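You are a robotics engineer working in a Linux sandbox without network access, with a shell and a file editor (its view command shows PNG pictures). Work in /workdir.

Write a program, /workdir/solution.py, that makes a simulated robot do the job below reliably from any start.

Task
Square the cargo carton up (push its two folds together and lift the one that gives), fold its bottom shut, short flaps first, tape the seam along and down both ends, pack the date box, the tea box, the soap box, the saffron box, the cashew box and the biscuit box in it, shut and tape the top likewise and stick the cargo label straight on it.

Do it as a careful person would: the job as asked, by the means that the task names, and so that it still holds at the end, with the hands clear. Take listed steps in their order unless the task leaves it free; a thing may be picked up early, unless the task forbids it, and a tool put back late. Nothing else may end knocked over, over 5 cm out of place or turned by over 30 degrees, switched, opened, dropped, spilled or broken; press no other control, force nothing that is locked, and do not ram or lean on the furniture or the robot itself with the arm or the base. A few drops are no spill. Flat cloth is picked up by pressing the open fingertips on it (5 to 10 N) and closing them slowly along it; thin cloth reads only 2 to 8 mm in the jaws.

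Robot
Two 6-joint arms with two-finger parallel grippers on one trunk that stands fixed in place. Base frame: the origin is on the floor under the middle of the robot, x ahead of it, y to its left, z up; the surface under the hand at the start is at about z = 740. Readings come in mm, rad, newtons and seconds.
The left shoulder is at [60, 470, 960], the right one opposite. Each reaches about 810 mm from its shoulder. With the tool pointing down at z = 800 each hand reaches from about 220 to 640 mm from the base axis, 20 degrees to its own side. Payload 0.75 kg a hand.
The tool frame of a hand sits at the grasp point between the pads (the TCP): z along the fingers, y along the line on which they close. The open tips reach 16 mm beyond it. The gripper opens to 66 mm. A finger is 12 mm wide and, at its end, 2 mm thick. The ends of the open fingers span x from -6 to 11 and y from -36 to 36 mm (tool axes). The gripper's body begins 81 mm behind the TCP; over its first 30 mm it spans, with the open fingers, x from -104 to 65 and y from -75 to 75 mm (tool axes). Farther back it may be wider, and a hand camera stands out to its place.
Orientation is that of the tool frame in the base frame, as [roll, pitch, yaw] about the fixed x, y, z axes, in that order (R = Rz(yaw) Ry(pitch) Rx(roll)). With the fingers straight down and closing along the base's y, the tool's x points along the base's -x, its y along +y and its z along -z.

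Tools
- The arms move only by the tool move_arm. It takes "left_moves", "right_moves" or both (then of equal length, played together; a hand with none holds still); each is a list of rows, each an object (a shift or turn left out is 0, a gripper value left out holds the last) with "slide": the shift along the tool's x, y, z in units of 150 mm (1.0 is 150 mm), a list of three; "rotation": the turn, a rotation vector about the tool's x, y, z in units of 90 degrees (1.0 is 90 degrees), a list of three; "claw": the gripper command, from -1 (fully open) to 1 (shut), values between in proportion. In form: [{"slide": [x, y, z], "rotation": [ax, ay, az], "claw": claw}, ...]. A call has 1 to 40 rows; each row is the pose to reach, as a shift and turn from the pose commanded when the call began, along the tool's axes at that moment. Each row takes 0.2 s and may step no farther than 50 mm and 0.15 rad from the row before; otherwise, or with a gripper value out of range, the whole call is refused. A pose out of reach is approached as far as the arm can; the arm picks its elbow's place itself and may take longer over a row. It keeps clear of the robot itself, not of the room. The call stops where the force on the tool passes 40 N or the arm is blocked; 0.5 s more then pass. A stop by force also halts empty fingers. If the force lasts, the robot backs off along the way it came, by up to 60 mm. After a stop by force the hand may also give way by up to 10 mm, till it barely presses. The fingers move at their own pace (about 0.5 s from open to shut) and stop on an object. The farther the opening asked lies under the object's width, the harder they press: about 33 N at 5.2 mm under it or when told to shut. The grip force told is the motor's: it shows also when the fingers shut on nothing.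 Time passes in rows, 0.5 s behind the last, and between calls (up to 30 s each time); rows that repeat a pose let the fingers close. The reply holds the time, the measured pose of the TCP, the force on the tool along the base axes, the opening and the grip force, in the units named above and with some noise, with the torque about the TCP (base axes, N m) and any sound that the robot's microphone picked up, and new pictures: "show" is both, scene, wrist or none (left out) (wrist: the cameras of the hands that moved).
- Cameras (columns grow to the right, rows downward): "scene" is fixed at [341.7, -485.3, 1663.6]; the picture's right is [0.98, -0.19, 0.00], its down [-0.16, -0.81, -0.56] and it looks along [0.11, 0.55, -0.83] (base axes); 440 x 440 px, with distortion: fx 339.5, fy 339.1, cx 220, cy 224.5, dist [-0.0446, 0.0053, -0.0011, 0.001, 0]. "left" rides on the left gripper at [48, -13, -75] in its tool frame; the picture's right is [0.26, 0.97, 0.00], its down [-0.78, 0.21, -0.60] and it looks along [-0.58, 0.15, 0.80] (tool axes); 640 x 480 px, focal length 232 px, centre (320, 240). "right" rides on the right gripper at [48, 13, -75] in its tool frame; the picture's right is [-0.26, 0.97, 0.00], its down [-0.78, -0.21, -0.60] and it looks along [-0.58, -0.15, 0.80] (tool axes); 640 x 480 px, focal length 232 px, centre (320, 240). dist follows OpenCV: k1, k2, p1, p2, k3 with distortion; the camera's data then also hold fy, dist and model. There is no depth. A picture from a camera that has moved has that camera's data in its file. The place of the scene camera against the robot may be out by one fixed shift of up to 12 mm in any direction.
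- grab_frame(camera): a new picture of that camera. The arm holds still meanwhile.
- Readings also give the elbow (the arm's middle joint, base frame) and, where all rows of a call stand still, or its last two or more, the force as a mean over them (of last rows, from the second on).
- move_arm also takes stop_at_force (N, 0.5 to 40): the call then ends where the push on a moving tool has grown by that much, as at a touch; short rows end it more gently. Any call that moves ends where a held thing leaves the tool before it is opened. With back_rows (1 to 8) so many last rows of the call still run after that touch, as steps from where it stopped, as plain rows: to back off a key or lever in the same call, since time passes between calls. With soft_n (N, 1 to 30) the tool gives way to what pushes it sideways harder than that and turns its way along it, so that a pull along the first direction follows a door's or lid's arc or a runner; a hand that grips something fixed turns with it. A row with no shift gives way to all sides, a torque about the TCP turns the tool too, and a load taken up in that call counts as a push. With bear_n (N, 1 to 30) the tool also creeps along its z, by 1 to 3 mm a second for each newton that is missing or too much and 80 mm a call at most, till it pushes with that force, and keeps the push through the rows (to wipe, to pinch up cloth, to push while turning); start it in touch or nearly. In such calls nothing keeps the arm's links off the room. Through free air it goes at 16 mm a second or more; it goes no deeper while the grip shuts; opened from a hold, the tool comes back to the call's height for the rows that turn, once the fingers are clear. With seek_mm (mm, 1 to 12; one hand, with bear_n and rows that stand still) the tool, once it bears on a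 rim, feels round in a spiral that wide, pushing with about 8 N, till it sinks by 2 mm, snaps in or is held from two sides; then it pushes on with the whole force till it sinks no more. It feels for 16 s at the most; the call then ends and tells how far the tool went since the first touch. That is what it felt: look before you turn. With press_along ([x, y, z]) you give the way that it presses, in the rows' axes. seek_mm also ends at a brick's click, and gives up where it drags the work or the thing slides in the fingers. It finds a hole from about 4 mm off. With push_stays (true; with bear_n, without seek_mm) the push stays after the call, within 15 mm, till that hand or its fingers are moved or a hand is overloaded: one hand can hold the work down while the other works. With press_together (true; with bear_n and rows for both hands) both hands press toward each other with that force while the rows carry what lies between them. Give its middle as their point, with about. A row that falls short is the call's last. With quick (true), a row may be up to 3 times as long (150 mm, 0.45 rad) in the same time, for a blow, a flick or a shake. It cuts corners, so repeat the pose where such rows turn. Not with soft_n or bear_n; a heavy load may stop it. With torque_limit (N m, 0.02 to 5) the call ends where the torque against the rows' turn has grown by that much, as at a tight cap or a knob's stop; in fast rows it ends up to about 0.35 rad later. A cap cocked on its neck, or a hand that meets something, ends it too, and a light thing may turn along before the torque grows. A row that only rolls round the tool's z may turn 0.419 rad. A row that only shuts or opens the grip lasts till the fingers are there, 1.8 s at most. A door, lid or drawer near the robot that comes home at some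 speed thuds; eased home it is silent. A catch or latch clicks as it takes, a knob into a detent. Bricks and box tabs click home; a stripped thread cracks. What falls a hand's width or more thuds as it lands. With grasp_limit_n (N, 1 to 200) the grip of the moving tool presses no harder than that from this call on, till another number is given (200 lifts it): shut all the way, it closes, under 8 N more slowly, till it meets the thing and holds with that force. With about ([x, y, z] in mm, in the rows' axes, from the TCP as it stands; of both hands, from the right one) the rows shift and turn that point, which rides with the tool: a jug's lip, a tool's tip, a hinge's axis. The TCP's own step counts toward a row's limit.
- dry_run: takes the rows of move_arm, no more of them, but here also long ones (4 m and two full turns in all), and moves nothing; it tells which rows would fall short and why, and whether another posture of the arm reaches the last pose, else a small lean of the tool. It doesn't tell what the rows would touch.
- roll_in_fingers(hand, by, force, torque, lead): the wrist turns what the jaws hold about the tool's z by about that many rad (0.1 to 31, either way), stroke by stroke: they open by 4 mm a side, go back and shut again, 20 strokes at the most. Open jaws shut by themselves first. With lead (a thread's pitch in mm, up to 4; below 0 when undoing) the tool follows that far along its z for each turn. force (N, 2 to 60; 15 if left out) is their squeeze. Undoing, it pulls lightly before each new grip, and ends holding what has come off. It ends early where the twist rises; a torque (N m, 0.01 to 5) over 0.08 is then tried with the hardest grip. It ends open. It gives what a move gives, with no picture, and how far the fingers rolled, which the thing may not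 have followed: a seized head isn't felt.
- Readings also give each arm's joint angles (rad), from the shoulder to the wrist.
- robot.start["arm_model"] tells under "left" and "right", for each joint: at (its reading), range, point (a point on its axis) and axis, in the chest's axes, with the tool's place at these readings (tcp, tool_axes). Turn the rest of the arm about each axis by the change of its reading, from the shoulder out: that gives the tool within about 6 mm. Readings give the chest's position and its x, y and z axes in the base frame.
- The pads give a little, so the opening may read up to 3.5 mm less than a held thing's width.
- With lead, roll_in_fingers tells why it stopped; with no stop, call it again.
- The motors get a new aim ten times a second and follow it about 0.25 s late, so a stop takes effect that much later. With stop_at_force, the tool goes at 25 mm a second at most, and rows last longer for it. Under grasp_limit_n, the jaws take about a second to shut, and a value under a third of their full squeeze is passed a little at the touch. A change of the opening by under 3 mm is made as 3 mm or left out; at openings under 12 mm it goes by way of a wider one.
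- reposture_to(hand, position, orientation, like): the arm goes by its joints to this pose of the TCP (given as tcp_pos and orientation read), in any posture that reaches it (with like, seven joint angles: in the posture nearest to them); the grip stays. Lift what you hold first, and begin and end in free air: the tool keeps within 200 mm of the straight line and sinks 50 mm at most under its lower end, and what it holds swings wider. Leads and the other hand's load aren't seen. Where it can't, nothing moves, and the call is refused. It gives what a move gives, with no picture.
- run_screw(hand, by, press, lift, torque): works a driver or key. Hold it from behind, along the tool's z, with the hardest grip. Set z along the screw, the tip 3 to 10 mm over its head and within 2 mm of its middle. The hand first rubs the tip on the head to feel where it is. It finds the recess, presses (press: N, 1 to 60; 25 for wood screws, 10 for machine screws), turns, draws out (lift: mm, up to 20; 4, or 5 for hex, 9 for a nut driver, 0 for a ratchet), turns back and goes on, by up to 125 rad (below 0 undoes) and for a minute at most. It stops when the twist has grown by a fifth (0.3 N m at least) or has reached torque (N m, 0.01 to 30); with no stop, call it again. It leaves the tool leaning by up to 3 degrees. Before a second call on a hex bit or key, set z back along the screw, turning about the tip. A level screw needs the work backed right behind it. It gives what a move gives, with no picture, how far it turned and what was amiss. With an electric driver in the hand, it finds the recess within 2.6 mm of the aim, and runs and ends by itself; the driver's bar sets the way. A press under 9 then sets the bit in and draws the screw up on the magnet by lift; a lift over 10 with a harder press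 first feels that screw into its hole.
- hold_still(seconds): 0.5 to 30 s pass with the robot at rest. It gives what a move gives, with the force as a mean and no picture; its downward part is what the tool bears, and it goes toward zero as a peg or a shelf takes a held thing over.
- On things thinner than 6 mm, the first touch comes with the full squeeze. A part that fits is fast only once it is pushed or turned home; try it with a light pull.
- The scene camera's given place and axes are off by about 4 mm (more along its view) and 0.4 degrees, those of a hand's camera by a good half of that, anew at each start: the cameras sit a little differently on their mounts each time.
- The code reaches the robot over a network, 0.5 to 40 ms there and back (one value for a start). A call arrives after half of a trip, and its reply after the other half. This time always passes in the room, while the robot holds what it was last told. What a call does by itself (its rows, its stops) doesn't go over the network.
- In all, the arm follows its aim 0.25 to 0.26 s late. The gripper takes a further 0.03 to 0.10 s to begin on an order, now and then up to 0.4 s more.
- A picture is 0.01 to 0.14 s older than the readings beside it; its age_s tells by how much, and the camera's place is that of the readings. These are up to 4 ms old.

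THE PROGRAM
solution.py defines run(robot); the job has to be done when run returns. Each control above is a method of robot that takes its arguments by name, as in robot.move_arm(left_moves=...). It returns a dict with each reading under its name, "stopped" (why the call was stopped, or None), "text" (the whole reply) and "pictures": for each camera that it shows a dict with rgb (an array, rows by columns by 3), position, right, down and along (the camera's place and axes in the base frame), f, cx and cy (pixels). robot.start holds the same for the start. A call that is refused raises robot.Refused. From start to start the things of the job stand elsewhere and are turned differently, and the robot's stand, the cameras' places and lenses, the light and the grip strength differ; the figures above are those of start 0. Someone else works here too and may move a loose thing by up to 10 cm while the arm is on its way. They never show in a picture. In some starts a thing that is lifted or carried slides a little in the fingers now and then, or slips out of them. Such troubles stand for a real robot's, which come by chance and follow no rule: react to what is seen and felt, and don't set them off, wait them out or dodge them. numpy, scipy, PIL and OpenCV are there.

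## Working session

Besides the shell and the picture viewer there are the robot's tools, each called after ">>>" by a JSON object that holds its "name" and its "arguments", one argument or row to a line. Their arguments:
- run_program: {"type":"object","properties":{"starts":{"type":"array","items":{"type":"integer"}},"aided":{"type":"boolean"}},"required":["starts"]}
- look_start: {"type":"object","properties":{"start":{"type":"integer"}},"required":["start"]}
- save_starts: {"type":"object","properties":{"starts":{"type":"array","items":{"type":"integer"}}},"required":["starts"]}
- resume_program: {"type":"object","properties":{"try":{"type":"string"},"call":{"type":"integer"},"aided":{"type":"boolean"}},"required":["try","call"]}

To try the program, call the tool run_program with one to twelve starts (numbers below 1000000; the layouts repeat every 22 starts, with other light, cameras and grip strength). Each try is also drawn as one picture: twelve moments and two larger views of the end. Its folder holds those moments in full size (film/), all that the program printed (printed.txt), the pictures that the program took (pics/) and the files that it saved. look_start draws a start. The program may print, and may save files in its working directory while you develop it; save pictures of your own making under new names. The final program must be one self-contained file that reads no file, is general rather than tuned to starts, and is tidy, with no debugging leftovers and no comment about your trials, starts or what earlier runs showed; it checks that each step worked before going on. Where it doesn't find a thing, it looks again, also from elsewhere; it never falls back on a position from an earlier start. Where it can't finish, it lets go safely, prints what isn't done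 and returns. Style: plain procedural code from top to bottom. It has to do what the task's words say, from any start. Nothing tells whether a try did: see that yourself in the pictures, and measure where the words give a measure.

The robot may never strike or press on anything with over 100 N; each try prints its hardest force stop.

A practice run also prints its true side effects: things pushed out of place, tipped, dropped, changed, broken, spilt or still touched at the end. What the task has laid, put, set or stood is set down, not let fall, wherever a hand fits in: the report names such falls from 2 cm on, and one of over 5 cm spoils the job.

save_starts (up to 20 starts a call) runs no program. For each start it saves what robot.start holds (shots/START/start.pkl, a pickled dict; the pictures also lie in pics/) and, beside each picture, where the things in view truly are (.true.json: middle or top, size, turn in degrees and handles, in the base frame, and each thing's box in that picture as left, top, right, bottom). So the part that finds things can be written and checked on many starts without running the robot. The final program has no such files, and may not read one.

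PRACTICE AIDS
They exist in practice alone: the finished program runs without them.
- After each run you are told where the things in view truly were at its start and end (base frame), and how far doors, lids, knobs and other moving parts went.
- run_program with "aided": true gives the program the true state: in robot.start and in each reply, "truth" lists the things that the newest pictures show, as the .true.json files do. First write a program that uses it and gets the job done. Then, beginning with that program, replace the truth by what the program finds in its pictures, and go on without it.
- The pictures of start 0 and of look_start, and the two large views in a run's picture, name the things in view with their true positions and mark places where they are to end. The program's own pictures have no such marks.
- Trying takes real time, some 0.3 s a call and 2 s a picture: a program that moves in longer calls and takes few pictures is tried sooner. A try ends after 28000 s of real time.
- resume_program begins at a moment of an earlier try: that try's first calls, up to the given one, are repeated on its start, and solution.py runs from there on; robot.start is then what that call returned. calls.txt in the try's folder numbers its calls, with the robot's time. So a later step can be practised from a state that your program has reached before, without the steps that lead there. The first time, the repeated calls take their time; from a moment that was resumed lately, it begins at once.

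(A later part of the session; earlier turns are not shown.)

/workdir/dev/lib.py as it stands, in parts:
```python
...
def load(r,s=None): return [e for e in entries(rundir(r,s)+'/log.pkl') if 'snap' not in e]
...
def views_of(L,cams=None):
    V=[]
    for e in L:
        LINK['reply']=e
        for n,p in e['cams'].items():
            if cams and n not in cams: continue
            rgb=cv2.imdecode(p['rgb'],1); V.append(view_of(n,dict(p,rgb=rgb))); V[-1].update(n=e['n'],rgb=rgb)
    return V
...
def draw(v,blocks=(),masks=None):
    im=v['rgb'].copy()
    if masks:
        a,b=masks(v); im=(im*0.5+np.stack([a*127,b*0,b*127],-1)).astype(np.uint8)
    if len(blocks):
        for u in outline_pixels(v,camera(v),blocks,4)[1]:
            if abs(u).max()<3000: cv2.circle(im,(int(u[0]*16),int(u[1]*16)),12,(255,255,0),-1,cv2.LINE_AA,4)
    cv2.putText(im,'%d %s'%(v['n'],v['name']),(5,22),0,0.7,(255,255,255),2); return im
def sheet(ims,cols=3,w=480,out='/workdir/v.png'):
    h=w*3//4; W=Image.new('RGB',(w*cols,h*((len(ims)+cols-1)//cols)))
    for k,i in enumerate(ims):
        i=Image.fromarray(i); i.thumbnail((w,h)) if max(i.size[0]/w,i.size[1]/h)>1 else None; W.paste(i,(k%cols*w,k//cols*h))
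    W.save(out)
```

```bash
cd /workdir; cat src/p7.py; cat src/p3.py
```

```text
# ---------------------------------------------------------------- turning the carton over and packing it

DIAGONAL = 29.0   # from the seam to the line through two upright edges
# the quarters of the carton: place along it, side, the hand's lean along it and the grasp's offset from the box's middle
SLOTS = [(55, 1, 0, -9), (55, -1, 0, -9), (-48, 1, 27, 8), (-48, -1, 27, 8)]


def on_edge(hand, middle, azimuth, pitch, roll, over=0, force=0, back=0):
    """Open fingers round an upright edge of the carton, which has turned by over about the line between the hands."""
    line = rz(azimuth)[:, 0]
    inwards = line * MIRROR[hand]
    axes = turn(-line * over) @ turn(np.cross(UP, inwards) * pitch) @ frame(inwards, UP) @ rz(roll)
    return at(middle - inwards * (123 + back), axes, TIP, force * inwards)


def turn_over():
    """Hold the carton between two opposite edges and stand it on its taped bottom."""
    goal = free_place(*PACK_PLACE)

    def station(z, over, pitches, force=0, back=0):
        start = np.r_[CARTON['middle'][:2], heading(CARTON['axes']) % 360 - DIAGONAL]
        x, y, azimuth = start + (goal + [0, 0, DIAGONAL] - start) * over / 180
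        return {hand: on_edge(hand, np.array([x, y, z]), azimuth, pitch, roll, over, force, back)
                for hand, pitch, roll in zip(HANDS, pitches, (168, 0))}

    def swing():
        return [station(932, over, (0, (45 if over < 90 else -25) * cos(over) ** 2), 9) for over in range(0, 181, 5)]

    high, low, first, last = ON_FLAPS - 32, ON_BOTTOM + 32, (15, 45), (-38, -35)
    for hand in HANDS:
        way = [station(880, 0, first, 0, 65), station(high, 0, first)] + swing()[::3] + [station(low, 180, last)]
        travel(hand, *[poses[hand] for poses in way], gap=66)
    see_carton()
    glide_both([station(high, 0, first, 0, 45)], free=True)
    glide_both([station(high, 0, first, 0, 12)], step=10, free=True)
    glide_both([station(high, 0, first), station(high, 0, first, 9)], step=3)
    need(max(missed(hand) for hand in HANDS) < 14, 'the hands do not meet the carton\'s edges')
    glide_both([station(870, 0, first, 9)], step=5)
    glide_both(swing(), step=8)
    glide_both([station(890, 180, (-10, -35), 9), station(low + 21, 180, last, 9)], step=8)
    glide_both([station(low, 180, last, 9)], step=4)
    glide_both([station(low + 2, 180, last), station(low + 4, 180, last, 0, 15), station(low + 36, 180, last, 0, 60)], step=6)
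    note_carton(middle=np.r_[goal[:2], ON_BOTTOM], axes=rz(goal[2]), skew=0, upper=(0,) * 4, lower=(90,) * 4)
    see_carton()


def slide_carton():
    """Slide the upright carton between two opposite edges to where it can be shut and taped."""
    goal = free_place(*WORK_PLACE)

    def station(share, z, force=0, back=0):
        start = np.r_[CARTON['middle'][:2], heading(CARTON['axes']) % 360]
        x, y, angle = start + (goal - start) * share
        return {hand: on_edge(hand, np.array([x, y, z]), angle - DIAGONAL, pitch, 180, 0, force, back)
                for hand, pitch in zip(HANDS, (30, 59))}

    for _ in range(3):
        if off_from(goal) < 16:
            return
        for hand in HANDS:
            travel(hand, station(0, 860, 0, 65)[hand], *[station(k / 10, 820)[hand] for k in range(11)], gap=66)
        see_carton()
        glide_both([station(0, 820, 0, 45)], free=True)
        glide_both([station(0, 820, 0, 12)], step=10, free=True)
        glide_both([station(0, 820), station(0, 820, 8)], step=3)
        glide_both([station(k / 20, 820, 8) for k in range(1, 21)])
        glide_both([station(1, 820), station(1, 822, 0, 15), station(1, 865, 0, 60)], step=6)
        note_carton(middle=np.r_[goal[:2], ON_BOTTOM], axes=rz(goal[2]))
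        see_carton()
    need(off_from(goal) < 25, 'the carton does not stand where it can be shut')


def size_of(name):
    """Length, width and height of a box as it lies, and the height of its grasp."""
    length, width, height = 2 * THINGS[name][LIE[name]][0][0][2]
    return length, width, height, height - 3 if height > 25 else height + 1


def box_grasp(name, slot, place, across, lift=0):
    return at(beside(place, slot[3], 0, size_of(name)[3] + lift), rz(place[2]) @ rx(across) @ ry(slot[2]) @ DOWN)


def best_grasp(name, slot, place):
    """Cost, half turn and sideways lean of the easiest grasp of a box."""
    best = (np.inf, 0, 0)
    for across in (0, 5, -5, 10, -10, 15, -15, 20, -20):
        for half_turn in (0, 180) if abs(across) / 2 < best[0] else ():
            poses = [box_grasp(name, slot, place + [0, 0, half_turn], across, lift) for lift in (70, 0)]
            cost = abs(across) / 2 + lack_of_room('left', poses, 66, (name, 'table'), 8) + min(best_run('left', poses)[0], 20) / 2
            best = min(best, (cost, half_turn, across))
    return best


def take_box(name, slot):
    """Take a box by its long sides, after sliding it if the hand cannot get at it."""
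    for _ in range(8):
        place, (length, width, height, level) = PLACE[name], size_of(name)
        cost, half_turn, across = best_grasp(name, slot, place)
        if cost > 24:
            goal = better_place(name, place, lambda goal: best_grasp(name, slot, goal)[0], (-30, 0, 30))
            if best_grasp(name, slot, goal)[0] < cost - 5:
                drag(name, goal, {'left': (0, 0, height)}, 5, min(24, width - 12))
                continue
        if not come_over(name, {'left': [box_grasp(name, slot, place + [0, 0, half_turn], across, lift) for lift in (70, 20, 0)]}, 66):
            continue
        place = PLACE[name] + [0, 0, half_turn]
        hold = box_grasp(name, slot, place, across)
        glide('left', moved(hold, 28 * UP), free=True)
        glide('left', hold, step=8)
        grip('left', 0, grasp_limit_n=12)
        if abs(gap_of('left') - width) < 8:
            axes, ARM['left']['taken'] = (ry(slot[2]) @ DOWN).T, hold
            carry('left', [(*(axes @ [x - slot[3], 0, height / 2 - level]), 32) for x in (20 - length / 2, 0, length / 2 - 20)], 1.0)
            clear_of_stand = moved(hold, [max(0, 300 - place[0]) / 2, 0, 90])
            if glide('left', moved(hold, 20 * UP), step=6) and glide('left', clear_of_stand) and gap_of('left') > width - 8:
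                del ROOM[name]
                return
            carry('left')
        grip('left', 66)
        glide('left', moved(hold, 90 * UP), free=True)
    need(False, 'the %s box cannot be picked up' % name)


def lay_box(name, slot, base):
    """Lower the held box past the flaps onto base, leaning the hand so that it fits in. Tells whether the box got there."""
    (x, side, along, offset), (_, width, _, level) = slot, size_of(name)
    y = side * min(29 + base / 6, 35)
    across = 0.6 * y
    floor = TABLE + 7.5 + base + level * cos(across) + width / 2 * sin(abs(across))

    def spot(y, z, share=1.0):
        return at(on_top(x + offset, y, z - on_top(0, 0, 0)[2]), CARTON['axes'] @ rx(share * across) @ ry(along) @ DOWN)

    if not travel('left', moved(spot(0, 995, 0), (215 - x) * CARTON['axes'][:, 0]), spot(0, 995, 0), spot(y, 900), spot(y, floor)):
        return False
    see_carton()
    if not glide('left', spot(0, 995, 0), spot(5 * side, 960, 0.2), step=20, free=True) or gap_of('left') < width - 8:
        return False
    low = min(floor + 22, 848)
    if glide('left', spot(y + 8 * side, 900), spot(y + 8 * side, 868), spot(y - 6 * side, 848), spot(y - 6 * side, low), step=10):
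        glide('left', spot(y, floor + 12), spot(y, floor), step=4)
    held = gap_of('left') > width - 8
    carry('left')
    grip('left', min(66, width + 14))
    glide('left', spot(y - side, max(floor + 25, pose_of('left')[0][2])), spot(y, 880), spot(0, 965, 0), step=15, free=True)
    return held


def look_inside(bases):
    """For each box, how much of each quarter of the carton shows its colour."""
    travel('left', at(on_top(35, 0, 125), lean(0, 0)), gap=66)
    views = shoot('left')
    quarters = [block(on_top(x, 42 * side, base - 68), CARTON['axes'], (45, 32, 0)) for (x, side, _, _), base in zip(SLOTS, bases)]
    return {name: np.array([share_of(views, (name,), points_of([quarter], (0,), 14)) for quarter in quarters]) for name in BOXES}


def pack():
    """Lay each box in the lowest quarter and see it there. One that slips is picked up again, unless it has fallen in."""
    park('right')
    bases = np.zeros(len(SLOTS))
    shares = look_inside(bases)
    for name in BOXES:
        for attempt in range(6):
            need(attempt < 5, 'the %s box keeps slipping' % name)
            number = np.flatnonzero(bases <= bases.min() + 8)[0]
            take_box(name, SLOTS[number])
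            laid = lay_box(name, SLOTS[number], bases[number])
            carry('left')
            under_hand = np.r_[pose_of('left')[0][:2], PLACE[name][2]]
            before, shares = shares, look_inside(bases)
            gain = shares[name] - before[name]
            if laid and gain[number] > 0.02:
                bases[number] += size_of(name)[2]
                break
            if gain.max() > 0.07:
                bases[gain > 0.4 * gain.max()] += BOXES[name][2] + 6
                break
            note_place(name, under_hand)
            locate(name, 'left')
    grip('left', 66, grasp_limit_n=200)


# ---------------------------------------------------------------- finding the things

# for each way that a thing may lie: what the pictures show of it, its colours and their least share, its masks and its headings
THINGS = {name: [(box_blocks(size), (name,), 0.14, on_table, range(0, 180, 10)) for size in ((a, b, c), (a, c, b))]
          for name, (a, b, c) in BOXES.items()}
THINGS['gun'] = [(gun_blocks(HANDLE + HUB_FACE), ('red',), 0.6, red_on_rest, range(0, 360, 10)),
                 (gun_blocks(HANDLE + ROLL + NOSE, 1), ('red', 'brown'), 0.4, gun_on_table, range(0, 360, 10)),
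                 (gun_blocks(HANDLE + ROLL + NOSE + PLATE, 2), ('red', 'brown'), 0.14, on_table, range(0, 360, 10))]
THINGS['label'] = [(LABEL, ('white',), 0.3, white_on_rest, range(-60, 61, 10))]
THINGS['leaflet'] = [(LEAFLET, ('white',), 0.14, white_on_table, range(-40, 41, 5))]
THINGS['carton'] = [(flat_blocks(FLAT_SKEW), ('brown',), 0.14, card_on_table, range(-50, 51, 3))]
STANCES = [(81, 3, 128, -67, 40, -98), (72, -4, 130, -58, 29, -105), (28, -10, 143, 85, 27, -39), (-36, -31, 149, 56, 89, 14),
           (31, -15, 147, 88, 26, 90), (-3, 34, 83, 58, 91, 129), (79, 29, 87, -48, 61, 64), (68, 10, 117, -54, 37, 63)]
HAND_DOUBT = [2, 1.5, 1.5, 4, 4, 4, 1.5, 1.5, 1.5, 0.2, 0.2, 0.2]
SCENE_DOUBT = [7, 7, 7, 0.3, 0.3, 0.3]


def beside(place, x, y, z):
    """A point given from a place on the table."""
    return np.array([place[0], place[1], TABLE]) + rz(place[2]) @ [x, y, z]


def blocks_of(name, place):
    lie = LIE.get(name, 0)
    if name == 'gun':
        return placed(gun_blocks(HANDLE + ROLL[::3] + NOSE, lie), place)
    return placed(THINGS[name][lie][0] + (FEEDER if name == 'label' else []), place)


def note_place(name, place):
    PLACE[name], ROOM[name] = np.array(place[:3], float), blocks_of(name, place)


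def note_carton(**news):
    CARTON.update(news)
    ROOM['carton'] = carton_blocks(**CARTON)


def calibrate():
    """Work out the offsets of joints and cameras from views of the flat carton."""
    def offsets(values):
        return {'left': values[3:15], 'right': values[15:27], 'scene': values[27:]}

    flat = blocks, _, _, masks, _ = THINGS['carton'][0]
    for hand in HANDS[::-1]:
        park(hand)
    for _ in range(3):
        views = shoot('scene')
        place = find(views, *flat)[1]
        for hand in HANDS:
            for stance in STANCES:
                play({hand: route(hand, np.array(stance, float), 66)}, {hand: 66}, free=True)
                views += shoot(hand)
            park(hand)
        if norm(find(shoot('scene'), *flat, place)[1] - place) > 4:
            continue
        values = fit(views, lambda v: placed(blocks, v), np.r_[place, np.zeros(30)], [30, 30, 6] + 2 * HAND_DOUBT + SCENE_DOUBT,
                     masks, (60, 40, 25, 10, 4, 3), 12.0, lambda v: [camera(view, offsets(v)) for view in views])
        CAL.update(offsets(values))
        for hand in HANDS:
            resync(hand)
        if all(agreement([view for view in views if view['name'] == name], placed(blocks, values), masks) > 0.75 for name in CAL):
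            note_place('carton', values)
            return
    need(False, 'the views of the flat carton do not agree')


def sweep(hand, variant=0):
    """Views of the hand's half of the table."""
    views = []
    for x in (260, 440, 620):
        spot = np.array([x, -MIRROR[hand] * (380, 200, 520)[variant], TABLE])
        views += look(hand, spot + [(320 - x) * 0.6, 0, 340], spot, (0, 1, 0))
    return views


def look_at(hand, name, place):
    """A near view of a thing from above."""
    spot = np.mean([c for c, _, _ in blocks_of(name, place)[:2]], 0)
    towards = (SHOULDER[hand] - spot) * [0.2, 0.2, 0]
    return look(hand, spot + towards + (260 if name == 'gun' else 210) * UP, spot, rz(place[2])[:, 0])


def recognise(name, views, near):
    """Score, place and lie of a thing in the views."""
    others = [b for other in THINGS if other != name for b in ROOM.get(other, ())]
    best = find(views, *THINGS[name][0], near, others) + (0,)
    for lie in range(1, len(THINGS[name])):
        if best[0] < 0.8:
            score, place = find(views, *THINGS[name][lie], near, others)
            best = max(best, (score - 0.05, place, lie), key=lambda x: x[0])
    return best


def locate(name, hand, views=()):
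    """Find a thing in the views, or else in new ones from nearer and from elsewhere. Tells how far it was off."""
    known, lay = PLACE.get(name), LIE.get(name, 0)
    finds = [recognise(name, views, known)]
    for attempt in range(6):
        score, place, LIE[name] = finds[-1]
        if score > 0.6:
            break
        views = sweep(hand, attempt // 2) + shoot('scene') if attempt % 2 else look_at(hand, name, place)
        finds.append(recognise(name, views, known if attempt % 2 else place))
    score, place, LIE[name] = max(finds, key=lambda x: x[0])
    need(score > 0.42, 'the %s is nowhere to be seen' % name)
    if known is not None:
        place[2] = known[2] + wrap(place[2] - known[2], 180 if name in BOXES else 360)
    note_place(name, place)
    return np.inf if known is None or LIE[name] != lay else norm(place - known)


def come_over(name, paths, gap):
    """Bring the hands to the starts of their paths and look again. Tells whether the thing still lies where it was."""
    for hand, path in paths.items():
        travel(hand, *path, gap=gap)
    hover = aim_of(hand)
    if locate(name, hand, shoot('scene', *paths)) > 13:
        return False
    PLACE.setdefault(name + ' at first', PLACE[name])
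    if aim_of(hand) is not hover:
        travel(hand, *path, gap=gap)
    return missed(hand) < 15


def survey():
    for hand in HANDS:
        ARM[hand] = {}
        carry(hand)
        resync(hand)
    ROOM['table'] = [block((700, 0, TABLE - 20), np.eye(3), (500, 900, 20))]
    ROOM['unseen'] = [block((700, 0, TABLE), np.eye(3), (500, 900, 80))]
    ROOM['leaflet'] = [block((900, 0, TABLE), np.eye(3), (240, 340, 270))]
    calibrate()
    views = sweep('left') + sweep('right') + shoot('scene')
    score, place = find(views, *THINGS['leaflet'][0])
    if score > 0.35:
        note_place('leaflet', place)
    for name in ('gun', 'label'):
        locate(name, 'right', views)
    park('right')
    for name in BOXES:
        locate(name, 'left', views)
    del ROOM['unseen']


def see_carton(lies=False):
    """Bring the carton's place and skew up to date, searching for it if need be. Tells the angles of the upper flaps."""
    old = dict(CARTON)

    def state(values):
        if lies:
            return dict(old, **dict(zip(('middle', 'axes', 'skew'), lying(*values[:4]))))
        return dict(old, middle=np.r_[values[:2], old['middle'][2]], axes=rz(values[2]), skew=values[3], upper=values[4:])

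    def model(values):
        return carton_blocks(**state(values))

    braced = max(old['upper'][0], old['upper'][2], *old['lower']) > 75
    if lies:
        guess, doubt = np.r_[PLACE['carton'], old['skew']], [20, 20, 6, 20]
    else:
        guess = np.r_[old['middle'][:2], heading(old['axes']), 0 if braced else old['skew'], old['upper']]
        doubt = [20, 20, 6, 1.5 if braced else 6] + [8 if angle < 80 else 1 for angle in old['upper']]

    def fitted(skew=None):
        start = guess.copy()
        if skew is not None:
            start[3] = skew
            shape = [(c - TABLE * UP, R, half) for c, R, half in model(np.r_[0, 0, 0, start[3:]])]
            start[:3] = search(views, shape, lambda view: colour(view, 'brown') - colour(view, 'table'),
                               guess[2] + np.arange(-48, 49, 6), guess[:2], (160, 160))
        values = fit(views, model, start, doubt, card_in_room, (20, 10, 5, 3))
        return agreement(views, model(values), card_in_room), values

    views = [without_loads(view) for view in shoot('scene', *HANDS)]
    for attempt in range(3):
        score, values = fitted()
        if score < 0.75:
            skews = (0, 30, 60, FLAT_SKEW) if lies else (guess[3],)
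            score, values = max([(score, values)] + [fitted(skew) for skew in skews], key=lambda x: x[0])
        if score > 0.62:
            PLACE['carton'] = values[:3]
            note_carton(**dict(state(values), upper=old['upper']))
            return values[4:]
        for hand in HANDS:
            if attempt < 2 and not len(ARM[hand]['held']) and not norm(aim_of(hand)[2]):
                views += map(without_loads, look(hand, old['middle'] + [-100 * attempt, -220 * MIRROR[hand], 300], old['middle']))
    need(False, 'the carton is not to be seen as it should be')


def lack_of_room(hand, poses, gap, without=(), wanted=12):
    """How badly the poses suit an arm: zero if it follows them at ease and keeps clear of the room."""
    run = best_run(hand, poses)[1]
    if run is None:
        return 1000.0
    stretch = max(norm(turn_of(pose[1].T @ eased(hand, pose)[1])) for pose in poses)
    return strain(run) + 2 * stretch + sum(max(0, wanted - room_for(hand, q, gap, without + HANDS)) for q in run)


def crowding(blocks, wanted=15, own='carton'):
    """By how much the blocks of a thing come too near to the other things."""
    others = BEAM + [b for name, thing in ROOM.items() if name not in (own, 'table') for b in thing]
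    return max(0, wanted - min(distances(points_of(a, (-1, 1), 3), b).min() for a, b in ((blocks, others), (others, blocks))))
```

```bash
cd /workdir; python3 dev/v.py 097 110 405 426 soap; sed -n '/^408/,/^425/p' runs/097_start110/out.txt | cut -c1-220 | head -50
```

```text
405 take_box:1778 L(5 -12 19) F(-2 1 9) g0 C=(483 10 792) y-93 t90 soap box=(694 152 755) y98 t0 ft=1 w=88 fb=90 lb=90
406 take_box:1787 L(1 -10 7) F(1 -1 5) g66 soap box=(691 152 755) y97 t0
407 take_box:1788 L(-5 -7 -4) F(-0 -0 -2) g66 soap box=(689 153 755) y99 t0
408 travel:481 L(2 7 0) F(1 1 2) g66
411 travel:481 L(-2 -1 -3) F(5 -2 -3) g36
414 travel:481 L(5 -2 7) F(6 -2 -2) g66
416 travel:481 L(-4 3 -9) F(-0 1 2) g24
417 drag:1098 L(1 1 1) F(-3 1 2) g24
418 drag:1099 L(1 -1 4) F(0 0 10) g24
419 drag:1100 L(-1 -1 1) F(2 -1 -3) g24 bb=90
420 drag:1101 L(-2 -0 0) F(2 -1 -2) g24
423 travel:481 L(-1 -2 -1) F(-5 2 0) g66
425 travel:481 L(2 1 3) F(-3 1 1) g27
```

```bash
cd /workdir; python3 dev/v.py 097 110 396 406 soap | cut -c1-200; grep -n '' solution.py | sed -n '1770,1790p' | cut -c1-150; ls runs/097_start110 runs/097_start110/pics | head -30
```

```text
396 lay_box:1812 L(2 -1 2) F(1 -1 4) g66 C=(483 10 792) y-93 t90 soap box=(657 161 755) y98 t0 fb=90 lb=90 w=88 bb=90 ft=1
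397 lay_box:1813 L(-0 -0 2) F(-4 6 -1) g66 bt=1
398 travel:481 L(1 0 1) F(-4 5 -2) g66
400 travel:481 L(1 3 1) F(-1 0 1) g66
403 take_box:1776 L(1 -1 3) F(0 0 4) g66 soap box=(658 160 755) y98 t0
404 take_box:1777 L(11 -7 32) F(-10 4 19) g66 soap box=(669 153 755) y100 t0
405 take_box:1778 L(5 -12 19) F(-2 1 9) g0 soap box=(694 152 755) y98 t0
406 take_box:1787 L(1 -10 7) F(1 -1 5) g66 soap box=(691 152 755) y97 t0
1770:                drag(name, goal, {'left': (0, 0, height)}, 5, min(24, width - 12))
1771:                continue
1772:        if not come_over(name, {'left': [box_grasp(name, slot, place + [0, 0, half_turn], across, lift) for lift in (70, 20, 0)]}, 66):
1773:            continue
1774:        place = PLACE[name] + [0, 0, half_turn]
1775:        hold = box_grasp(name, slot, place, across)
1776:        glide('left', moved(hold, 28 * UP), free=True)
1777:        glide('left', hold, step=8)
1778:        grip('left', 0, grasp_limit_n=12)
1779:        if abs(gap_of('left') - width) < 8:
1780:            axes, ARM['left']['taken'] = (ry(slot[2]) @ DOWN).T, hold
1781:            carry('left', [(*(axes @ [x - slot[3], 0, height / 2 - level]), 32) for x in (20 - length / 2, 0, length / 2 - 20)], 1.0)
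1782:            clear_of_stand = moved(hold, [max(0, 300 - place[0]) / 2, 0, 90])
1783:            if glide('left', moved(hold, 20 * UP), step=6) and glide('left', clear_of_stand) and gap_of('left') > width - 8:
1784:                del ROOM[name]
1785:                return
1786:            carry('left')
1787:        grip('left', 66)
1788:        glide('left', moved(hold, 90 * UP), free=True)
1789:    need(False, 'the %s box cannot be picked up' % name)
1790:
runs/097_start110:
calls.txt
film
film.png
log.pkl
out.txt
pics
printed.txt
solution.py

runs/097_start110/pics:
000_left.json
000_left.png
000_right.json
000_right.png
000_scene.json
000_scene.png
004_scene.json
004_scene.png
007_left.json
007_left.png
009_left.json
009_left.png
012_left.json
012_left.png
014_left.json
014_left.png
017_left.json
017_left.png
019_left.json
```

```bash
cd /workdir; cat src/p1.py
```

```text
"""Sets up, packs, tapes and labels the cargo carton.

Lengths are in mm, angles in degrees, forces in N, all in the base frame unless said otherwise.
A pose is (point, axes, push): where the tool is to be and the force that it is to exert there.
A block is (middle, axes, half sizes); every thing is modelled as a list of blocks.
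The carton's frame has x along the seam and z towards the flaps that are being worked on.
Its sides are numbered 0 (end at +x), 1 (long, at +y), 2 (end at -x) and 3 (long, at -y).
"""
import math

import cv2
import numpy as np
from scipy.optimize import least_squares
from scipy.spatial.transform import Rotation

HANDS = ('left', 'right')
TABLE = 740.0
UP = np.array([0.0, 0.0, 1.0])
NO_PUSH = np.zeros(3)

LINK = {}      # the robot and its last reply
ARM = {}       # for each hand: what it was told, where it is meant to be, what it carries
CAL = {'left': np.zeros(12), 'right': np.zeros(12), 'scene': np.zeros(6)}  # joint and camera offsets
CAST = {'left': (0, 0), 'right': (0, 0), 'scene': (0, 0)}                  # colour cast of each camera
ROOM = {}      # the blocks that the arms keep clear of, by name
PLACE = {}     # x, y and heading of the loose things
LIE = {}       # for a thing that does not lie flat, the number of the way that it lies
CARTON = {}    # middle, axes, skew and flap angles of the carton
GUN = {}       # roller and axes of the tape gun in the right tool's frame


# ---------------------------------------------------------------- geometry

def sin(angle):
    return math.sin(math.radians(angle))


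def cos(angle):
    return math.cos(math.radians(angle))


def atan2(y, x):
    return math.degrees(math.atan2(y, x))


def wrap(angle, period=360):
    return (angle + period / 2) % period - period / 2


def norm(v):
    return float(np.linalg.norm(v))


def unit(v):
    return np.asarray(v, float) / norm(v)


def rx(a):
    return np.array([[1, 0, 0], [0, cos(a), -sin(a)], [0, sin(a), cos(a)]])


def ry(a):
    return np.array([[cos(a), 0, sin(a)], [0, 1, 0], [-sin(a), 0, cos(a)]])


def rz(a):
    return np.array([[cos(a), -sin(a), 0], [sin(a), cos(a), 0], [0, 0, 1]])


def turn(vector):
    return Rotation.from_rotvec(np.radians(vector)).as_matrix()


def turn_of(axes):
    return np.degrees(Rotation.from_matrix(axes).as_rotvec())


def heading(axes):
    return atan2(axes[1, 0], axes[0, 0])


def frame(z, x):
    """Axes with this z, and with x as near to the given one as can be."""
    z = unit(z)
    x = unit(x - z * np.dot(x, z))
    return np.column_stack([x, np.cross(z, x), z])


def tilted(azimuth, tilt, roll=0.0):
    """A tool that points down and by tilt towards the azimuth."""
    return rz(azimuth) @ ry(180 - tilt) @ rz(roll)


def at(point, axes, spot=(0, 0, 0), push=NO_PUSH):
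    """The pose that puts a spot of the tool on a point."""
    return np.asarray(point, float) - axes @ np.asarray(spot, float), axes, np.asarray(push, float)


def moved(pose, shift):
    return pose[0] + shift, pose[1], NO_PUSH


def between(a, b, share):
    axes = a[1] @ turn(turn_of(a[1].T @ b[1]) * share)
    return a[0] + (b[0] - a[0]) * share, axes, a[2] + (b[2] - a[2]) * share


def steps_between(a, b, step, swing):
    return max(1, math.ceil(max(norm(b[0] - a[0]) / step, norm(turn_of(a[1].T @ b[1])) / swing, norm(b[2] - a[2]) / 2)))


def block(middle, axes, half):
    return np.asarray(middle, float), axes, np.asarray(half, float)


def placed(blocks, place):
    """Blocks given round a point of the table, put at (x, y, heading)."""
    axes = rz(place[2])
    return [(axes @ c + [place[0], place[1], TABLE], axes @ R, half) for c, R, half in blocks]


def distances(points, blocks):
    """How far each point is from the nearest block; below zero inside."""
    c, R, half = (np.array(x) for x in zip(*blocks))
    d = np.abs(np.einsum('nbi,bij->nbj', points[:, None] - c, R)) - half
    return (np.linalg.norm(np.maximum(d, 0), axis=2) + np.minimum(d.max(2), 0)).min(1)


def need(condition, trouble):
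    if not condition:
        raise RuntimeError(trouble)


def cheapest(places, near, cost, scale):
    """The place for which its cost and its distance from near, counted in scales, are least together."""
    best = (np.inf, near)
    for place in sorted(places, key=lambda place: norm(place - near)):
        if norm(place - near) / scale < best[0]:
            best = min(best, (cost(place) + norm(place - near) / scale, place), key=lambda x: x[0])
    return best[1]


# ---------------------------------------------------------------- the arms' kinematics

MIRROR = {'left': -1.0, 'right': 1.0}
SHOULDER = {'left': np.array([60.0, 470, 960]), 'right': np.array([60.0, -470, 960])}
UPPER_ARM, FOREARM, HAND = np.array([59.55, 0, 300]), 300.0, 199.7
EASY_REACH = 593.0   # from shoulder to wrist
TIP = (2, 0, 16)
LIMITS = np.array([[-174, 174], [-103, 69], [12, 177], [-174, 174], [-104, 125], [-174, 174]])
JOINT_COST = np.array([1.5, 1.5, 1.2, 0.5, 0.7, 0.3])


def chain(hand, q):
    """Elbow, wrist, tool point and tool axes."""
    s = MIRROR[hand]
    elbow = SHOULDER[hand] + rz(s * q[0]) @ ry(q[1]) @ UPPER_ARM
    fore = rz(s * q[0]) @ ry(q[1] + q[2])
    wrist = elbow + fore[:, 2] * FOREARM
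    axes = fore @ rz(s * q[3]) @ ry(q[4]) @ rz(s * q[5])
    return elbow, wrist, wrist + axes[:, 2] * HAND, axes


def forward(hand, q):
    return chain(hand, q)[2:] + (NO_PUSH,)


def eased(hand, pose):
    """The pose, leaned a little about the hand's working point if the arm would have to stretch for it."""
    pivot, wrist = pose[0] + pose[1] @ ARM[hand]['pivot'], pose[0] - pose[1][:, 2] * HAND
    excess = norm(wrist - SHOULDER[hand]) - EASY_REACH
    if excess <= 0:
        return pose
    axis = np.cross(unit(wrist - SHOULDER[hand]), wrist - pivot)
    change = turn(unit(axis) * min(math.degrees(0.88 * excess / norm(axis)), 10))
    return pivot + change @ (pose[0] - pivot), change @ pose[1], pose[2]


def postures(hand, pose):
    """All joint angles that reach a pose."""
    s, upper, pose = MIRROR[hand], norm(UPPER_ARM), eased(hand, pose)
    w = pose[0] - pose[1][:, 2] * HAND - SHOULDER[hand]
    c = (w @ w - upper ** 2 - FOREARM ** 2) / (2 * upper * FOREARM)
    if abs(c) > 1:
        return []
    bend, crank = math.degrees(math.acos(c)), atan2(UPPER_ARM[0], UPPER_ARM[2])
    q0 = s * atan2(w[1], w[0])
    q1 = atan2(math.hypot(w[0], w[1]), w[2]) - atan2(FOREARM * sin(bend), upper + FOREARM * c) - crank
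    q2 = bend + crank
    M = (rz(s * q0) @ ry(q1 + q2)).T @ pose[1]
    both = [np.array([q0, q1, q2, s * atan2(f * M[1, 2], f * M[0, 2]), f * atan2(math.hypot(M[0, 2], M[1, 2]), M[2, 2]),
                      s * atan2(f * M[2, 1], -f * M[2, 0])]) for f in (1, -1)]
    return [q for q in both if np.all(q >= LIMITS[:, 0]) and np.all(q <= LIMITS[:, 1])]


def follow(hand, q, poses):
    """The joint angles along the poses, going on from q; None if the arm cannot follow."""
    run = []
    for pose in poses:
        options = [pose[3]] if len(pose) > 3 else postures(hand, pose)
        options = [o for o in options if np.abs(o - q).max() < 80]
        if not options:
            return None
        q = min(options, key=lambda o: np.abs(o - q).sum())
        run.append(q)
    return np.array(run)


def strain(run):
    """How far a run of joint angles gets into the straight wrist, the straight elbow or the joints' ends."""
    near_end = np.maximum(LIMITS[:, 0] + 10 - run, run - LIMITS[:, 1] + 10).max()
    return max(0, near_end) + max(0, 16 - np.abs(run[:, 4]).min()) + max(0, 28 - run[:, 2].min())


def best_run(hand, poses):
    """Cost and joint angles of the easiest way to follow the poses."""
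    best = (np.inf, None)
    for q in postures(hand, poses[0]):
        run = follow(hand, q, poses)
        if run is not None:
            now = ARM[hand]['q']
            cost = np.abs(q - now) @ JOINT_COST / 60 + (q[4] * now[4] < 0) + 2 * strain(run)
            best = min(best, (cost, run), key=lambda x: x[0])
    return best


def jacobian(hand, q):
    s = MIRROR[hand]
    elbow, wrist, point, axes = chain(hand, q)
    waist = rz(s * q[0])
    fore = waist @ ry(q[1] + q[2])
    ways = [s * UP, waist[:, 1], waist[:, 1], s * fore[:, 2], (fore @ rz(s * q[3]))[:, 1], s * axes[:, 2]]
    pivots = [SHOULDER[hand], SHOULDER[hand], elbow, wrist, wrist, wrist]
    return np.column_stack([np.r_[np.cross(a, point - o) / 1000, a] for a, o in zip(ways, pivots)])


def corrected(hand, q, point, axes, offsets):
    """Where something on the hand truly is, given where the motors put it and the joints' offsets."""
    read, true = forward(hand, q), forward(hand, q + offsets[:6])
    change = true[1] @ read[1].T
    return true[0] + change @ (point - read[0]), change @ axes


# ---------------------------------------------------------------- moving the soft arms

STIFFNESS = np.radians([90, 250, 220, 70, 70, 30])          # N m per degree
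SAG = np.array([0, 0.117, 0.127, 0.57, 0.32, 0.3])          # degrees per N m of the arm's own weight
RUB = np.array([0.28, 0.12, 0.13, 0.11, 0.145, 0.28])       # degrees lost to friction
RUB_LOADED = np.array([0.03, 0.062, 0.068, 0.14, 0.05, 0])  # more of that per N m


def joints(hand):
    return np.degrees(np.delete(np.array(LINK['reply'][hand + '_joint angles'], float), 2))


def read_pose(hand):
    reply = LINK['reply']
    return at(reply[hand + '_tcp_pos'], Rotation.from_euler('xyz', reply[hand + '_orientation']).as_matrix())


def pose_of(hand):
    return at(*corrected(hand, joints(hand), *read_pose(hand)[:2], CAL[hand]))


def aim_of(hand):
    return ARM[hand]['aim']


def missed(hand):
    return norm(pose_of(hand)[0] - aim_of(hand)[0])


def gap_of(hand):
    return LINK['reply'][hand + '_finger_gap']


def own_weight(hand, q, J):
    elbow, wrist, point, axes = chain(hand, q)
    torque = np.zeros(6)
    for where, mass, n in ((elbow, 0.92, 2), (wrist, 0.84, 3), (wrist + axes @ [-7, 0, 100], 0.9, 6)):
        weight = -9.81 * mass * UP
        torque[:n] += (J.T @ np.r_[weight, np.cross((where - point) / 1000, weight)])[:n]
    return torque


def resync(hand):
    """Go on from where the hand is, and tell the commanded pose from the load on its motors."""
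    q, reply = joints(hand), LINK['reply']
    J = jacobian(hand, q)
    give = SAG * own_weight(hand, q, J) + J.T @ np.r_[reply[hand + '_wrist_force'], reply[hand + '_moment']] / STIFFNESS
    ARM[hand].update(sent=at(*corrected(hand, q, *read_pose(hand)[:2], -give)), aim=pose_of(hand), q=q + CAL[hand][:6], asked=q - give,
                     way=np.zeros(6), lost=True, anchored=False)


def motor_pose(hand, q, pose):
    """The command that gets the tool to a pose in spite of offsets, sag, load and friction."""
    arm, J = ARM[hand], jacobian(hand, q)
    lift = arm['weight'] * UP
    effort = J.T @ np.r_[pose[2] + lift, np.cross(pose[1] @ arm['lever'] / 1000, lift)]
    weight = own_weight(hand, q, J)
    asked = q - CAL[hand][:6] + effort / STIFFNESS - SAG * weight
    arm.update(way=np.clip(arm['way'] + (asked - arm['asked']) / 0.17, -1, 1), asked=asked, q=q, aim=pose[:3])
    return forward(hand, asked + arm['way'] * (RUB + RUB_LOADED * np.abs(weight - 0.7 * effort)))


def anchor(hand):
    """After a move through free air, put the miss down to the commanded pose."""
    arm = ARM[hand]
    if arm['anchored']:
        return
    gain = 1.0 if arm['lost'] else 0.65
    read, meant = read_pose(hand), forward(hand, arm['q'] - CAL[hand][:6])
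    arm.update(sent=at(arm['sent'][0] + gain * (read[0] - meant[0]), turn(gain * turn_of(read[1] @ meant[1].T)) @ arm['sent'][1]),
               asked=arm['asked'] + gain * (joints(hand) + CAL[hand][:6] - arm['q']), lost=False, anchored=True)


def row_for(hand, pose, gap):
    point, axes = ARM[hand]['sent'][:2]
    row = {'slide': list(axes.T @ (pose[0] - point) / 150), 'rotation': list(turn_of(axes.T @ pose[1]) / 90)}
    if gap is not None:
        row['claw'] = float(np.clip(1 - gap / 33, -1, 1))
    return row


def play(paths, gaps=None, free=False, **options):
    """Send the hands along equally long lists of poses. Returns False if the robot cut the move short."""
    count = len(next(iter(paths.values())))
    gaps = {hand: gap if isinstance(gap, list) else [gap] * count for hand, gap in {**dict.fromkeys(paths), **(gaps or {})}.items()}
    runs = {hand: follow(hand, ARM[hand]['q'], path) for hand, path in paths.items()}
    need(all(run is not None for run in runs.values()), 'a pose is out of reach')
    rows, last = [], {hand: ARM[hand]['sent'] for hand in paths}
    for i in range(count):
        goal = {hand: motor_pose(hand, runs[hand][i], paths[hand][i]) for hand in paths}
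        n = max(steps_between(last[hand], goal[hand], 49, 8.4) for hand in paths)
        rows += [(i, {hand: between(last[hand], goal[hand], (k + 1) / n) for hand in paths}) for k in range(n)]
        last = goal
    for first in range(0, len(rows), 40):
        part = rows[first:first + 40]
        moves = {hand + '_moves': [row_for(hand, row[hand], gaps[hand][i]) for i, row in part] for hand in paths}
        reply = LINK['reply'] = LINK['robot'].move_arm(**moves, **options)
        for hand in paths:
            ARM[hand].update(sent=part[-1][1][hand], anchored=False)
        if reply['stopped'] or 'out of reach' in reply['text']:
            for hand in HANDS:
                if hand in paths:
                    resync(hand)
                elif reply['stopped']:
                    ARM[hand]['sent'] = read_pose(hand)
            if 'left the tool' not in (reply['stopped'] or '') or any(len(ARM[hand]['held']) for hand in paths):
                return False
            i = part[int(reply['stopped'].split('row ')[1].split()[0]) - 1][0]
            return play({hand: paths[hand][i:] for hand in paths}, {hand: gaps[hand][i:] for hand in paths}, free, **options)
    if free:
        for hand in paths:
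            anchor(hand)
    return True


def glide_both(stations, gaps=None, step=12, free=False):
    """Move in straight lines; the hands pass each station, a dict of poses, together."""
    now = {hand: aim_of(hand) for hand in stations[0]}
    paths = {hand: [] for hand in now}
    for station in stations:
        n = max(steps_between(now[hand], station[hand], step, 5.7) for hand in now)
        for hand in now:
            paths[hand] += [between(now[hand], station[hand], (k + 1) / n) for k in range(n)]
        now = station
    return play(paths, gaps, free)


def glide(hand, *poses, gap=None, step=12, free=False):
    return glide_both([{hand: pose} for pose in poses], {hand: gap}, step, free)


def grip(hand, gap, **options):
    return play({hand: [aim_of(hand)] * 4}, {hand: gap}, **options)


def wait(seconds):
    LINK['reply'] = LINK['robot'].hold_still(seconds=seconds)


def settle(*hands):
    """Trim out what is left of the miss of hands that are in free air."""
    for _ in range(2):
        off = [hand for hand in hands if norm(pose_of(hand)[0] - aim_of(hand)[0]) > 2
               or norm(turn_of(pose_of(hand)[1].T @ aim_of(hand)[1])) > 0.6]
        if not off:
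            return
        for hand in off:
            anchor(hand)
        play({hand: [aim_of(hand)] for hand in off}, free=True)


def carry(hand, balls=(), weight=0.0, lever=(0, 0, 0), pivot=TIP):
    """Note what a hand holds: balls (x, y, z, radius) round it, its weight and its working point, in the tool's frame."""
    ARM[hand].update(held=np.array(balls, float).reshape(-1, 4), weight=weight, lever=np.array(lever, float), pivot=pivot)


# ---------------------------------------------------------------- routes clear of the room

GRIPPER = [(0, y, -95, 23) for y in (-58, -29, 0, 29, 58)] + [(-68, 0, -102, 26), (-95, 0, -108, 28), (0, 0, -130, 34),
                                                              (0, 0, -165, 34), (0, 0, -200, 36)]
FINGER = [(2, 1, 11, 6), (2, 3, -4, 9), (1, 5, -22, 13), (8, 9, -44, 14), (-7, 9, -44, 14), (13, 12, -66, 16), (-13, 12, -66, 16)]
BEAM = [block((-15, 0, 808), np.eye(3), (200, 700, 25))] + [block(SHOULDER[hand] - 70 * UP, np.eye(3), (60, 60, 70)) for hand in HANDS]


def balls_of(hand, q, gap):
    """Middles and radii of balls that cover the forearm, the hand and what it holds."""
    elbow, wrist, point, axes = chain(hand, q)
    fingers = [(x, s * (gap / 2 + y), z, r) for s in (-1, 1) for x, y, z, r in FINGER]
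    tool = np.vstack([GRIPPER, (52, 13 * MIRROR[hand], -84, 21), fingers, ARM[hand]['held']])
    forearm = elbow + np.outer(np.linspace(0, 0.88, 8), wrist - elbow)
    return np.vstack([point + tool[:, :3] @ axes.T, forearm]), np.r_[tool[:, 3], np.full(8, 38.0)]


def room_for(hand, q, gap, without=()):
    """The least distance from the arm to the room, its own stand and (unless left out) the other arm."""
    middles, radii = balls_of(hand, q, gap)
    blocks = BEAM + [b for name, thing in ROOM.items() if name not in without for b in thing]
    least = (distances(middles, blocks) - radii).min()
    other = HANDS[hand == 'left']
    if other not in without:
        others, sizes = balls_of(other, ARM[other]['q'], gap_of(other))
        least = min(least, (np.linalg.norm(middles[:, None] - others, axis=2) - radii[:, None] - sizes).min() - 10)
    return least


def joint_line(hand, q0, q1):
    """Poses along a straight line in the joints; the wrist is turned before or after it passes straight."""
    stops = [q0, q1]
    b0, b1 = q0[4] - CAL[hand][4], q1[4] - CAL[hand][4]
    if b0 * b1 < 0:
        a, b = (q0 + (q1 - q0) * np.clip((b0 - np.sign(b0) * e) / (b0 - b1), 0, 1) for e in (10, -10))
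        before, after = max(abs(b0) - 10, 1e-6), max(abs(b1) - 10, 1e-6)
        a[[3, 5]] = b[[3, 5]] = (q0 + (q1 - q0) * before / (before + after))[[3, 5]]
        straight, e = (a + b) / 2, np.sign(b0) * 3.5 * np.eye(6)[4]
        straight[4] = CAL[hand][4]
        stops = [q0, a, straight + e, straight - e, b, q1]
    path = []
    for a, b in zip(stops, stops[1:]):
        poses = [forward(hand, q) for q in np.linspace(a, b, 7)]
        length = max(max(norm(v[0] - u[0]) / 32, norm(turn_of(u[1].T @ v[1])) / 6.3) for u, v in zip(poses, poses[1:]))
        n = max(1, math.ceil(max(6 * length, np.abs(b - a).max() / 11)))
        path += [forward(hand, q) + (q,) for q in np.linspace(a, b, n + 1)[1:]]
    return path


def route(hand, goal, gap):
    """A short path to the joint angles that keeps 30 mm from everything, or as much as its ends allow."""
    start, dice = ARM[hand]['q'], np.random.default_rng(0)
    ends = [(q, room_for(hand, q, gap) - 3) for q in (start, goal)]
    best = (np.inf, None, 0)
    for attempt in range(400):
        spread = min(0.15 + attempt / 150, 1.0)
        shares = ((0.5,), (0.15, 0.85), (0.1,), (0.9,))[attempt % 4] if attempt else ()
        vias = [start + (goal - start) * f + spread * dice.normal([0, -23, 0, 0, 0, 0], [23, 17, 23, 34, 29, 29]) for f in shares]
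        if vias and strain(np.array(vias)) > 0:
            continue
        stops = [start] + vias + [goal]
        path = [pose for a, b in zip(stops, stops[1:]) for pose in joint_line(hand, a, b)]
        short = 0
        for pose in path:
            wanted = min([30] + [room + 0.9 * np.abs(pose[3] - q) @ JOINT_COST for q, room in ends])
            short = max(short, wanted - room_for(hand, pose[3], gap))
            if 10 * short + len(path) >= best[0]:
                break
        else:
            best = (10 * short + len(path), path, short)
        if best[2] == 0 and (attempt == 0 or attempt > 30):
            break
    need(best[2] < 28, 'the %s arm has no free way' % hand)
    return best[1]


def travel(hand, *poses, gap=None):
    """Go through free air to the first pose, in a posture from which the others can be followed."""
    run = best_run(hand, poses)[1]
    need(run is not None, 'a pose is out of the %s arm\'s reach' % hand)
    for _ in range(3):
        if play({hand: route(hand, run[0], max(gap or 0, gap_of(hand)))}, {hand: gap}, free=True):
            return True
        if 'left the tool' in (LINK['reply']['stopped'] or ''):
            return False
    need(norm(pose_of(hand)[0] - poses[0][0]) < 25, 'the %s arm is held up' % hand)
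    return True


def draw_back(hand):
    """Lift a hand off whatever it touches."""
    resync(hand)
    glide(hand, moved(aim_of(hand), 70 * UP - 20 * aim_of(hand)[1][:, 2]))


def park(hand):
    travel(hand, at((300, -430 * MIRROR[hand], 1030), tilted(0, 0)))
```

```bash
cd /workdir; ls runs/097_start110/pics | grep -E '^(39[89]|40[0-9]|41[0-9])' | grep png; cat dev/lib.py | head -70; sed -n '/^401/p;/^402/p' runs/097_start110/calls.txt | cut -c1-200
```

```text
403_scene.png
404_left.png
405_right.png
412_left.png
414_scene.png
415_left.png
import pickle,glob,json,time,sys,os
for _f in sorted(glob.glob('/workdir/src/p*.py')): exec(compile(open(_f).read(),_f,'exec'))
from PIL import Image, ImageDraw
np.set_printoptions(precision=1,suppress=True,linewidth=200)
def entries(path):
    with open(path,'rb') as f:
        while True:
            try: yield pickle.load(f)
            except EOFError: return
def rundir(r,s=None):
    if r=='-': r=sorted(glob.glob('/workdir/runs/*'))[-1].split('/')[-1][:3]
    return glob.glob('/workdir/runs/%s_start%s'%(r,'*' if s is None else s))[0]
def starts(r): return sorted(int(d.split('start')[1]) for d in glob.glob('/workdir/runs/%s_start*'%rundir(r).split('/')[-1][:3]))
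def load(r,s=None): return [e for e in entries(rundir(r,s)+'/log.pkl') if 'snap' not in e]
def snap(r,s,name):
    e=[e for e in entries(rundir(r,s)+'/log.pkl') if e.get('snap')==name][-1]
    for k,v in e['state'].items(): globals()[k].clear(); globals()[k].update(v)
    LINK['reply']=e['reply']; return e
def views_of(L,cams=None):
    V=[]
    for e in L:
        LINK['reply']=e
        for n,p in e['cams'].items():
            if cams and n not in cams: continue
            rgb=cv2.imdecode(p['rgb'],1); V.append(view_of(n,dict(p,rgb=rgb))); V[-1].update(n=e['n'],rgb=rgb)
    return V
def truths(L):
    T={}
    for e in L: T.update({t['name']:t for t in e.get('truth',[])})
    return T
def draw(v,blocks=(),masks=None):
    im=v['rgb'].copy()
    if masks:
        a,b=masks(v); im=(im*0.5+np.stack([a*127,b*0,b*127],-1)).astype(np.uint8)
    if len(blocks):
        for u in outline_pixels(v,camera(v),blocks,4)[1]:
            if abs(u).max()<3000: cv2.circle(im,(int(u[0]*16),int(u[1]*16)),12,(255,255,0),-1,cv2.LINE_AA,4)
    cv2.putText(im,'%d %s'%(v['n'],v['name']),(5,22),0,0.7,(255,255,255),2); return im
def sheet(ims,cols=3,w=480,out='/workdir/v.png'):
    h=w*3//4; W=Image.new('RGB',(w*cols,h*((len(ims)+cols-1)//cols)))
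    for k,i in enumerate(ims):
        i=Image.fromarray(i); i.thumbnail((w,h)) if max(i.size[0]/w,i.size[1]/h)>1 else None; W.paste(i,(k%cols*w,k//cols*h))
    W.save(out)
401 882.1 s grab_frame
402 882.2 s grab_frame
```

```bash
cd /workdir; cat > /tmp/a.py <<'E'
exec(open('/workdir/dev/lib.py').read())
L=load('097',110)
V=views_of([e for e in L if 398<=e['n']<=413])
print([(v['n'],v['name']) for v in V])
sheet([draw(v) for v in V][:6],3,480)
for e in L:
    if 400<=e['n']<=406: print(e['n'],e.get('left_tcp_pos'),np.degrees(e.get('left_orientation')),e.get('left_wrist_force'),e.get('left_moment'),np.degrees(e['left_joint angles']))
E
python3 /tmp/a.py
```

```text
[(399, 'left'), (401, 'scene'), (402, 'left'), (409, 'scene'), (410, 'left'), (412, 'scene'), (413, 'left')]
400 [665.8, 178.3, 841.4] [159.8  27.5  90.6] [-0.7, 0.3, 0.8] [0.03, 0.07, 0.01] [ 21.   56.2   0.   47.3  21.5  48.6 -73.7]
401 [665.8, 178.3, 841.4] [159.8  27.5  90.6] [-0.7, 0.3, 0.8] [0.03, 0.07, 0.01] [ 21.   56.2   0.   47.3  21.5  48.6 -73.7]
402 [665.8, 178.3, 841.4] [159.8  27.5  90.6] [-0.7, 0.3, 0.8] [0.03, 0.07, 0.01] [ 21.   56.2   0.   47.3  21.5  48.6 -73.7]
403 [662.7, 173.9, 801.6] [159.5  28.   90.5] [0.5, 0.0, 4.1] [0.05, 0.15, -0.04] [ 21.4  58.9   0.   50.   23.9  43.1 -76.4]
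404 [672.6, 167.7, 801.8] [157.   29.6  89.6] [-9.6, 3.7, 19.1] [0.07, 0.59, -0.1] [ 21.5  60.5   0.   47.8  25.5  41.1 -77.6]
405 [666.7, 162.6, 789.2] [157.2  28.8  88.4] [-2.0, 0.7, 8.8] [-0.04, -0.11, 0.01] [ 22.2  61.3   0.   48.4  25.3  40.4 -78.5]
406 [662.8, 164.5, 777.1] [158.4  28.2  88.9] [1.1, -1.2, 4.6] [0.02, -0.17, -0.04] [ 22.1  62.1   0.   48.8  25.3  40.6 -78.7]
```

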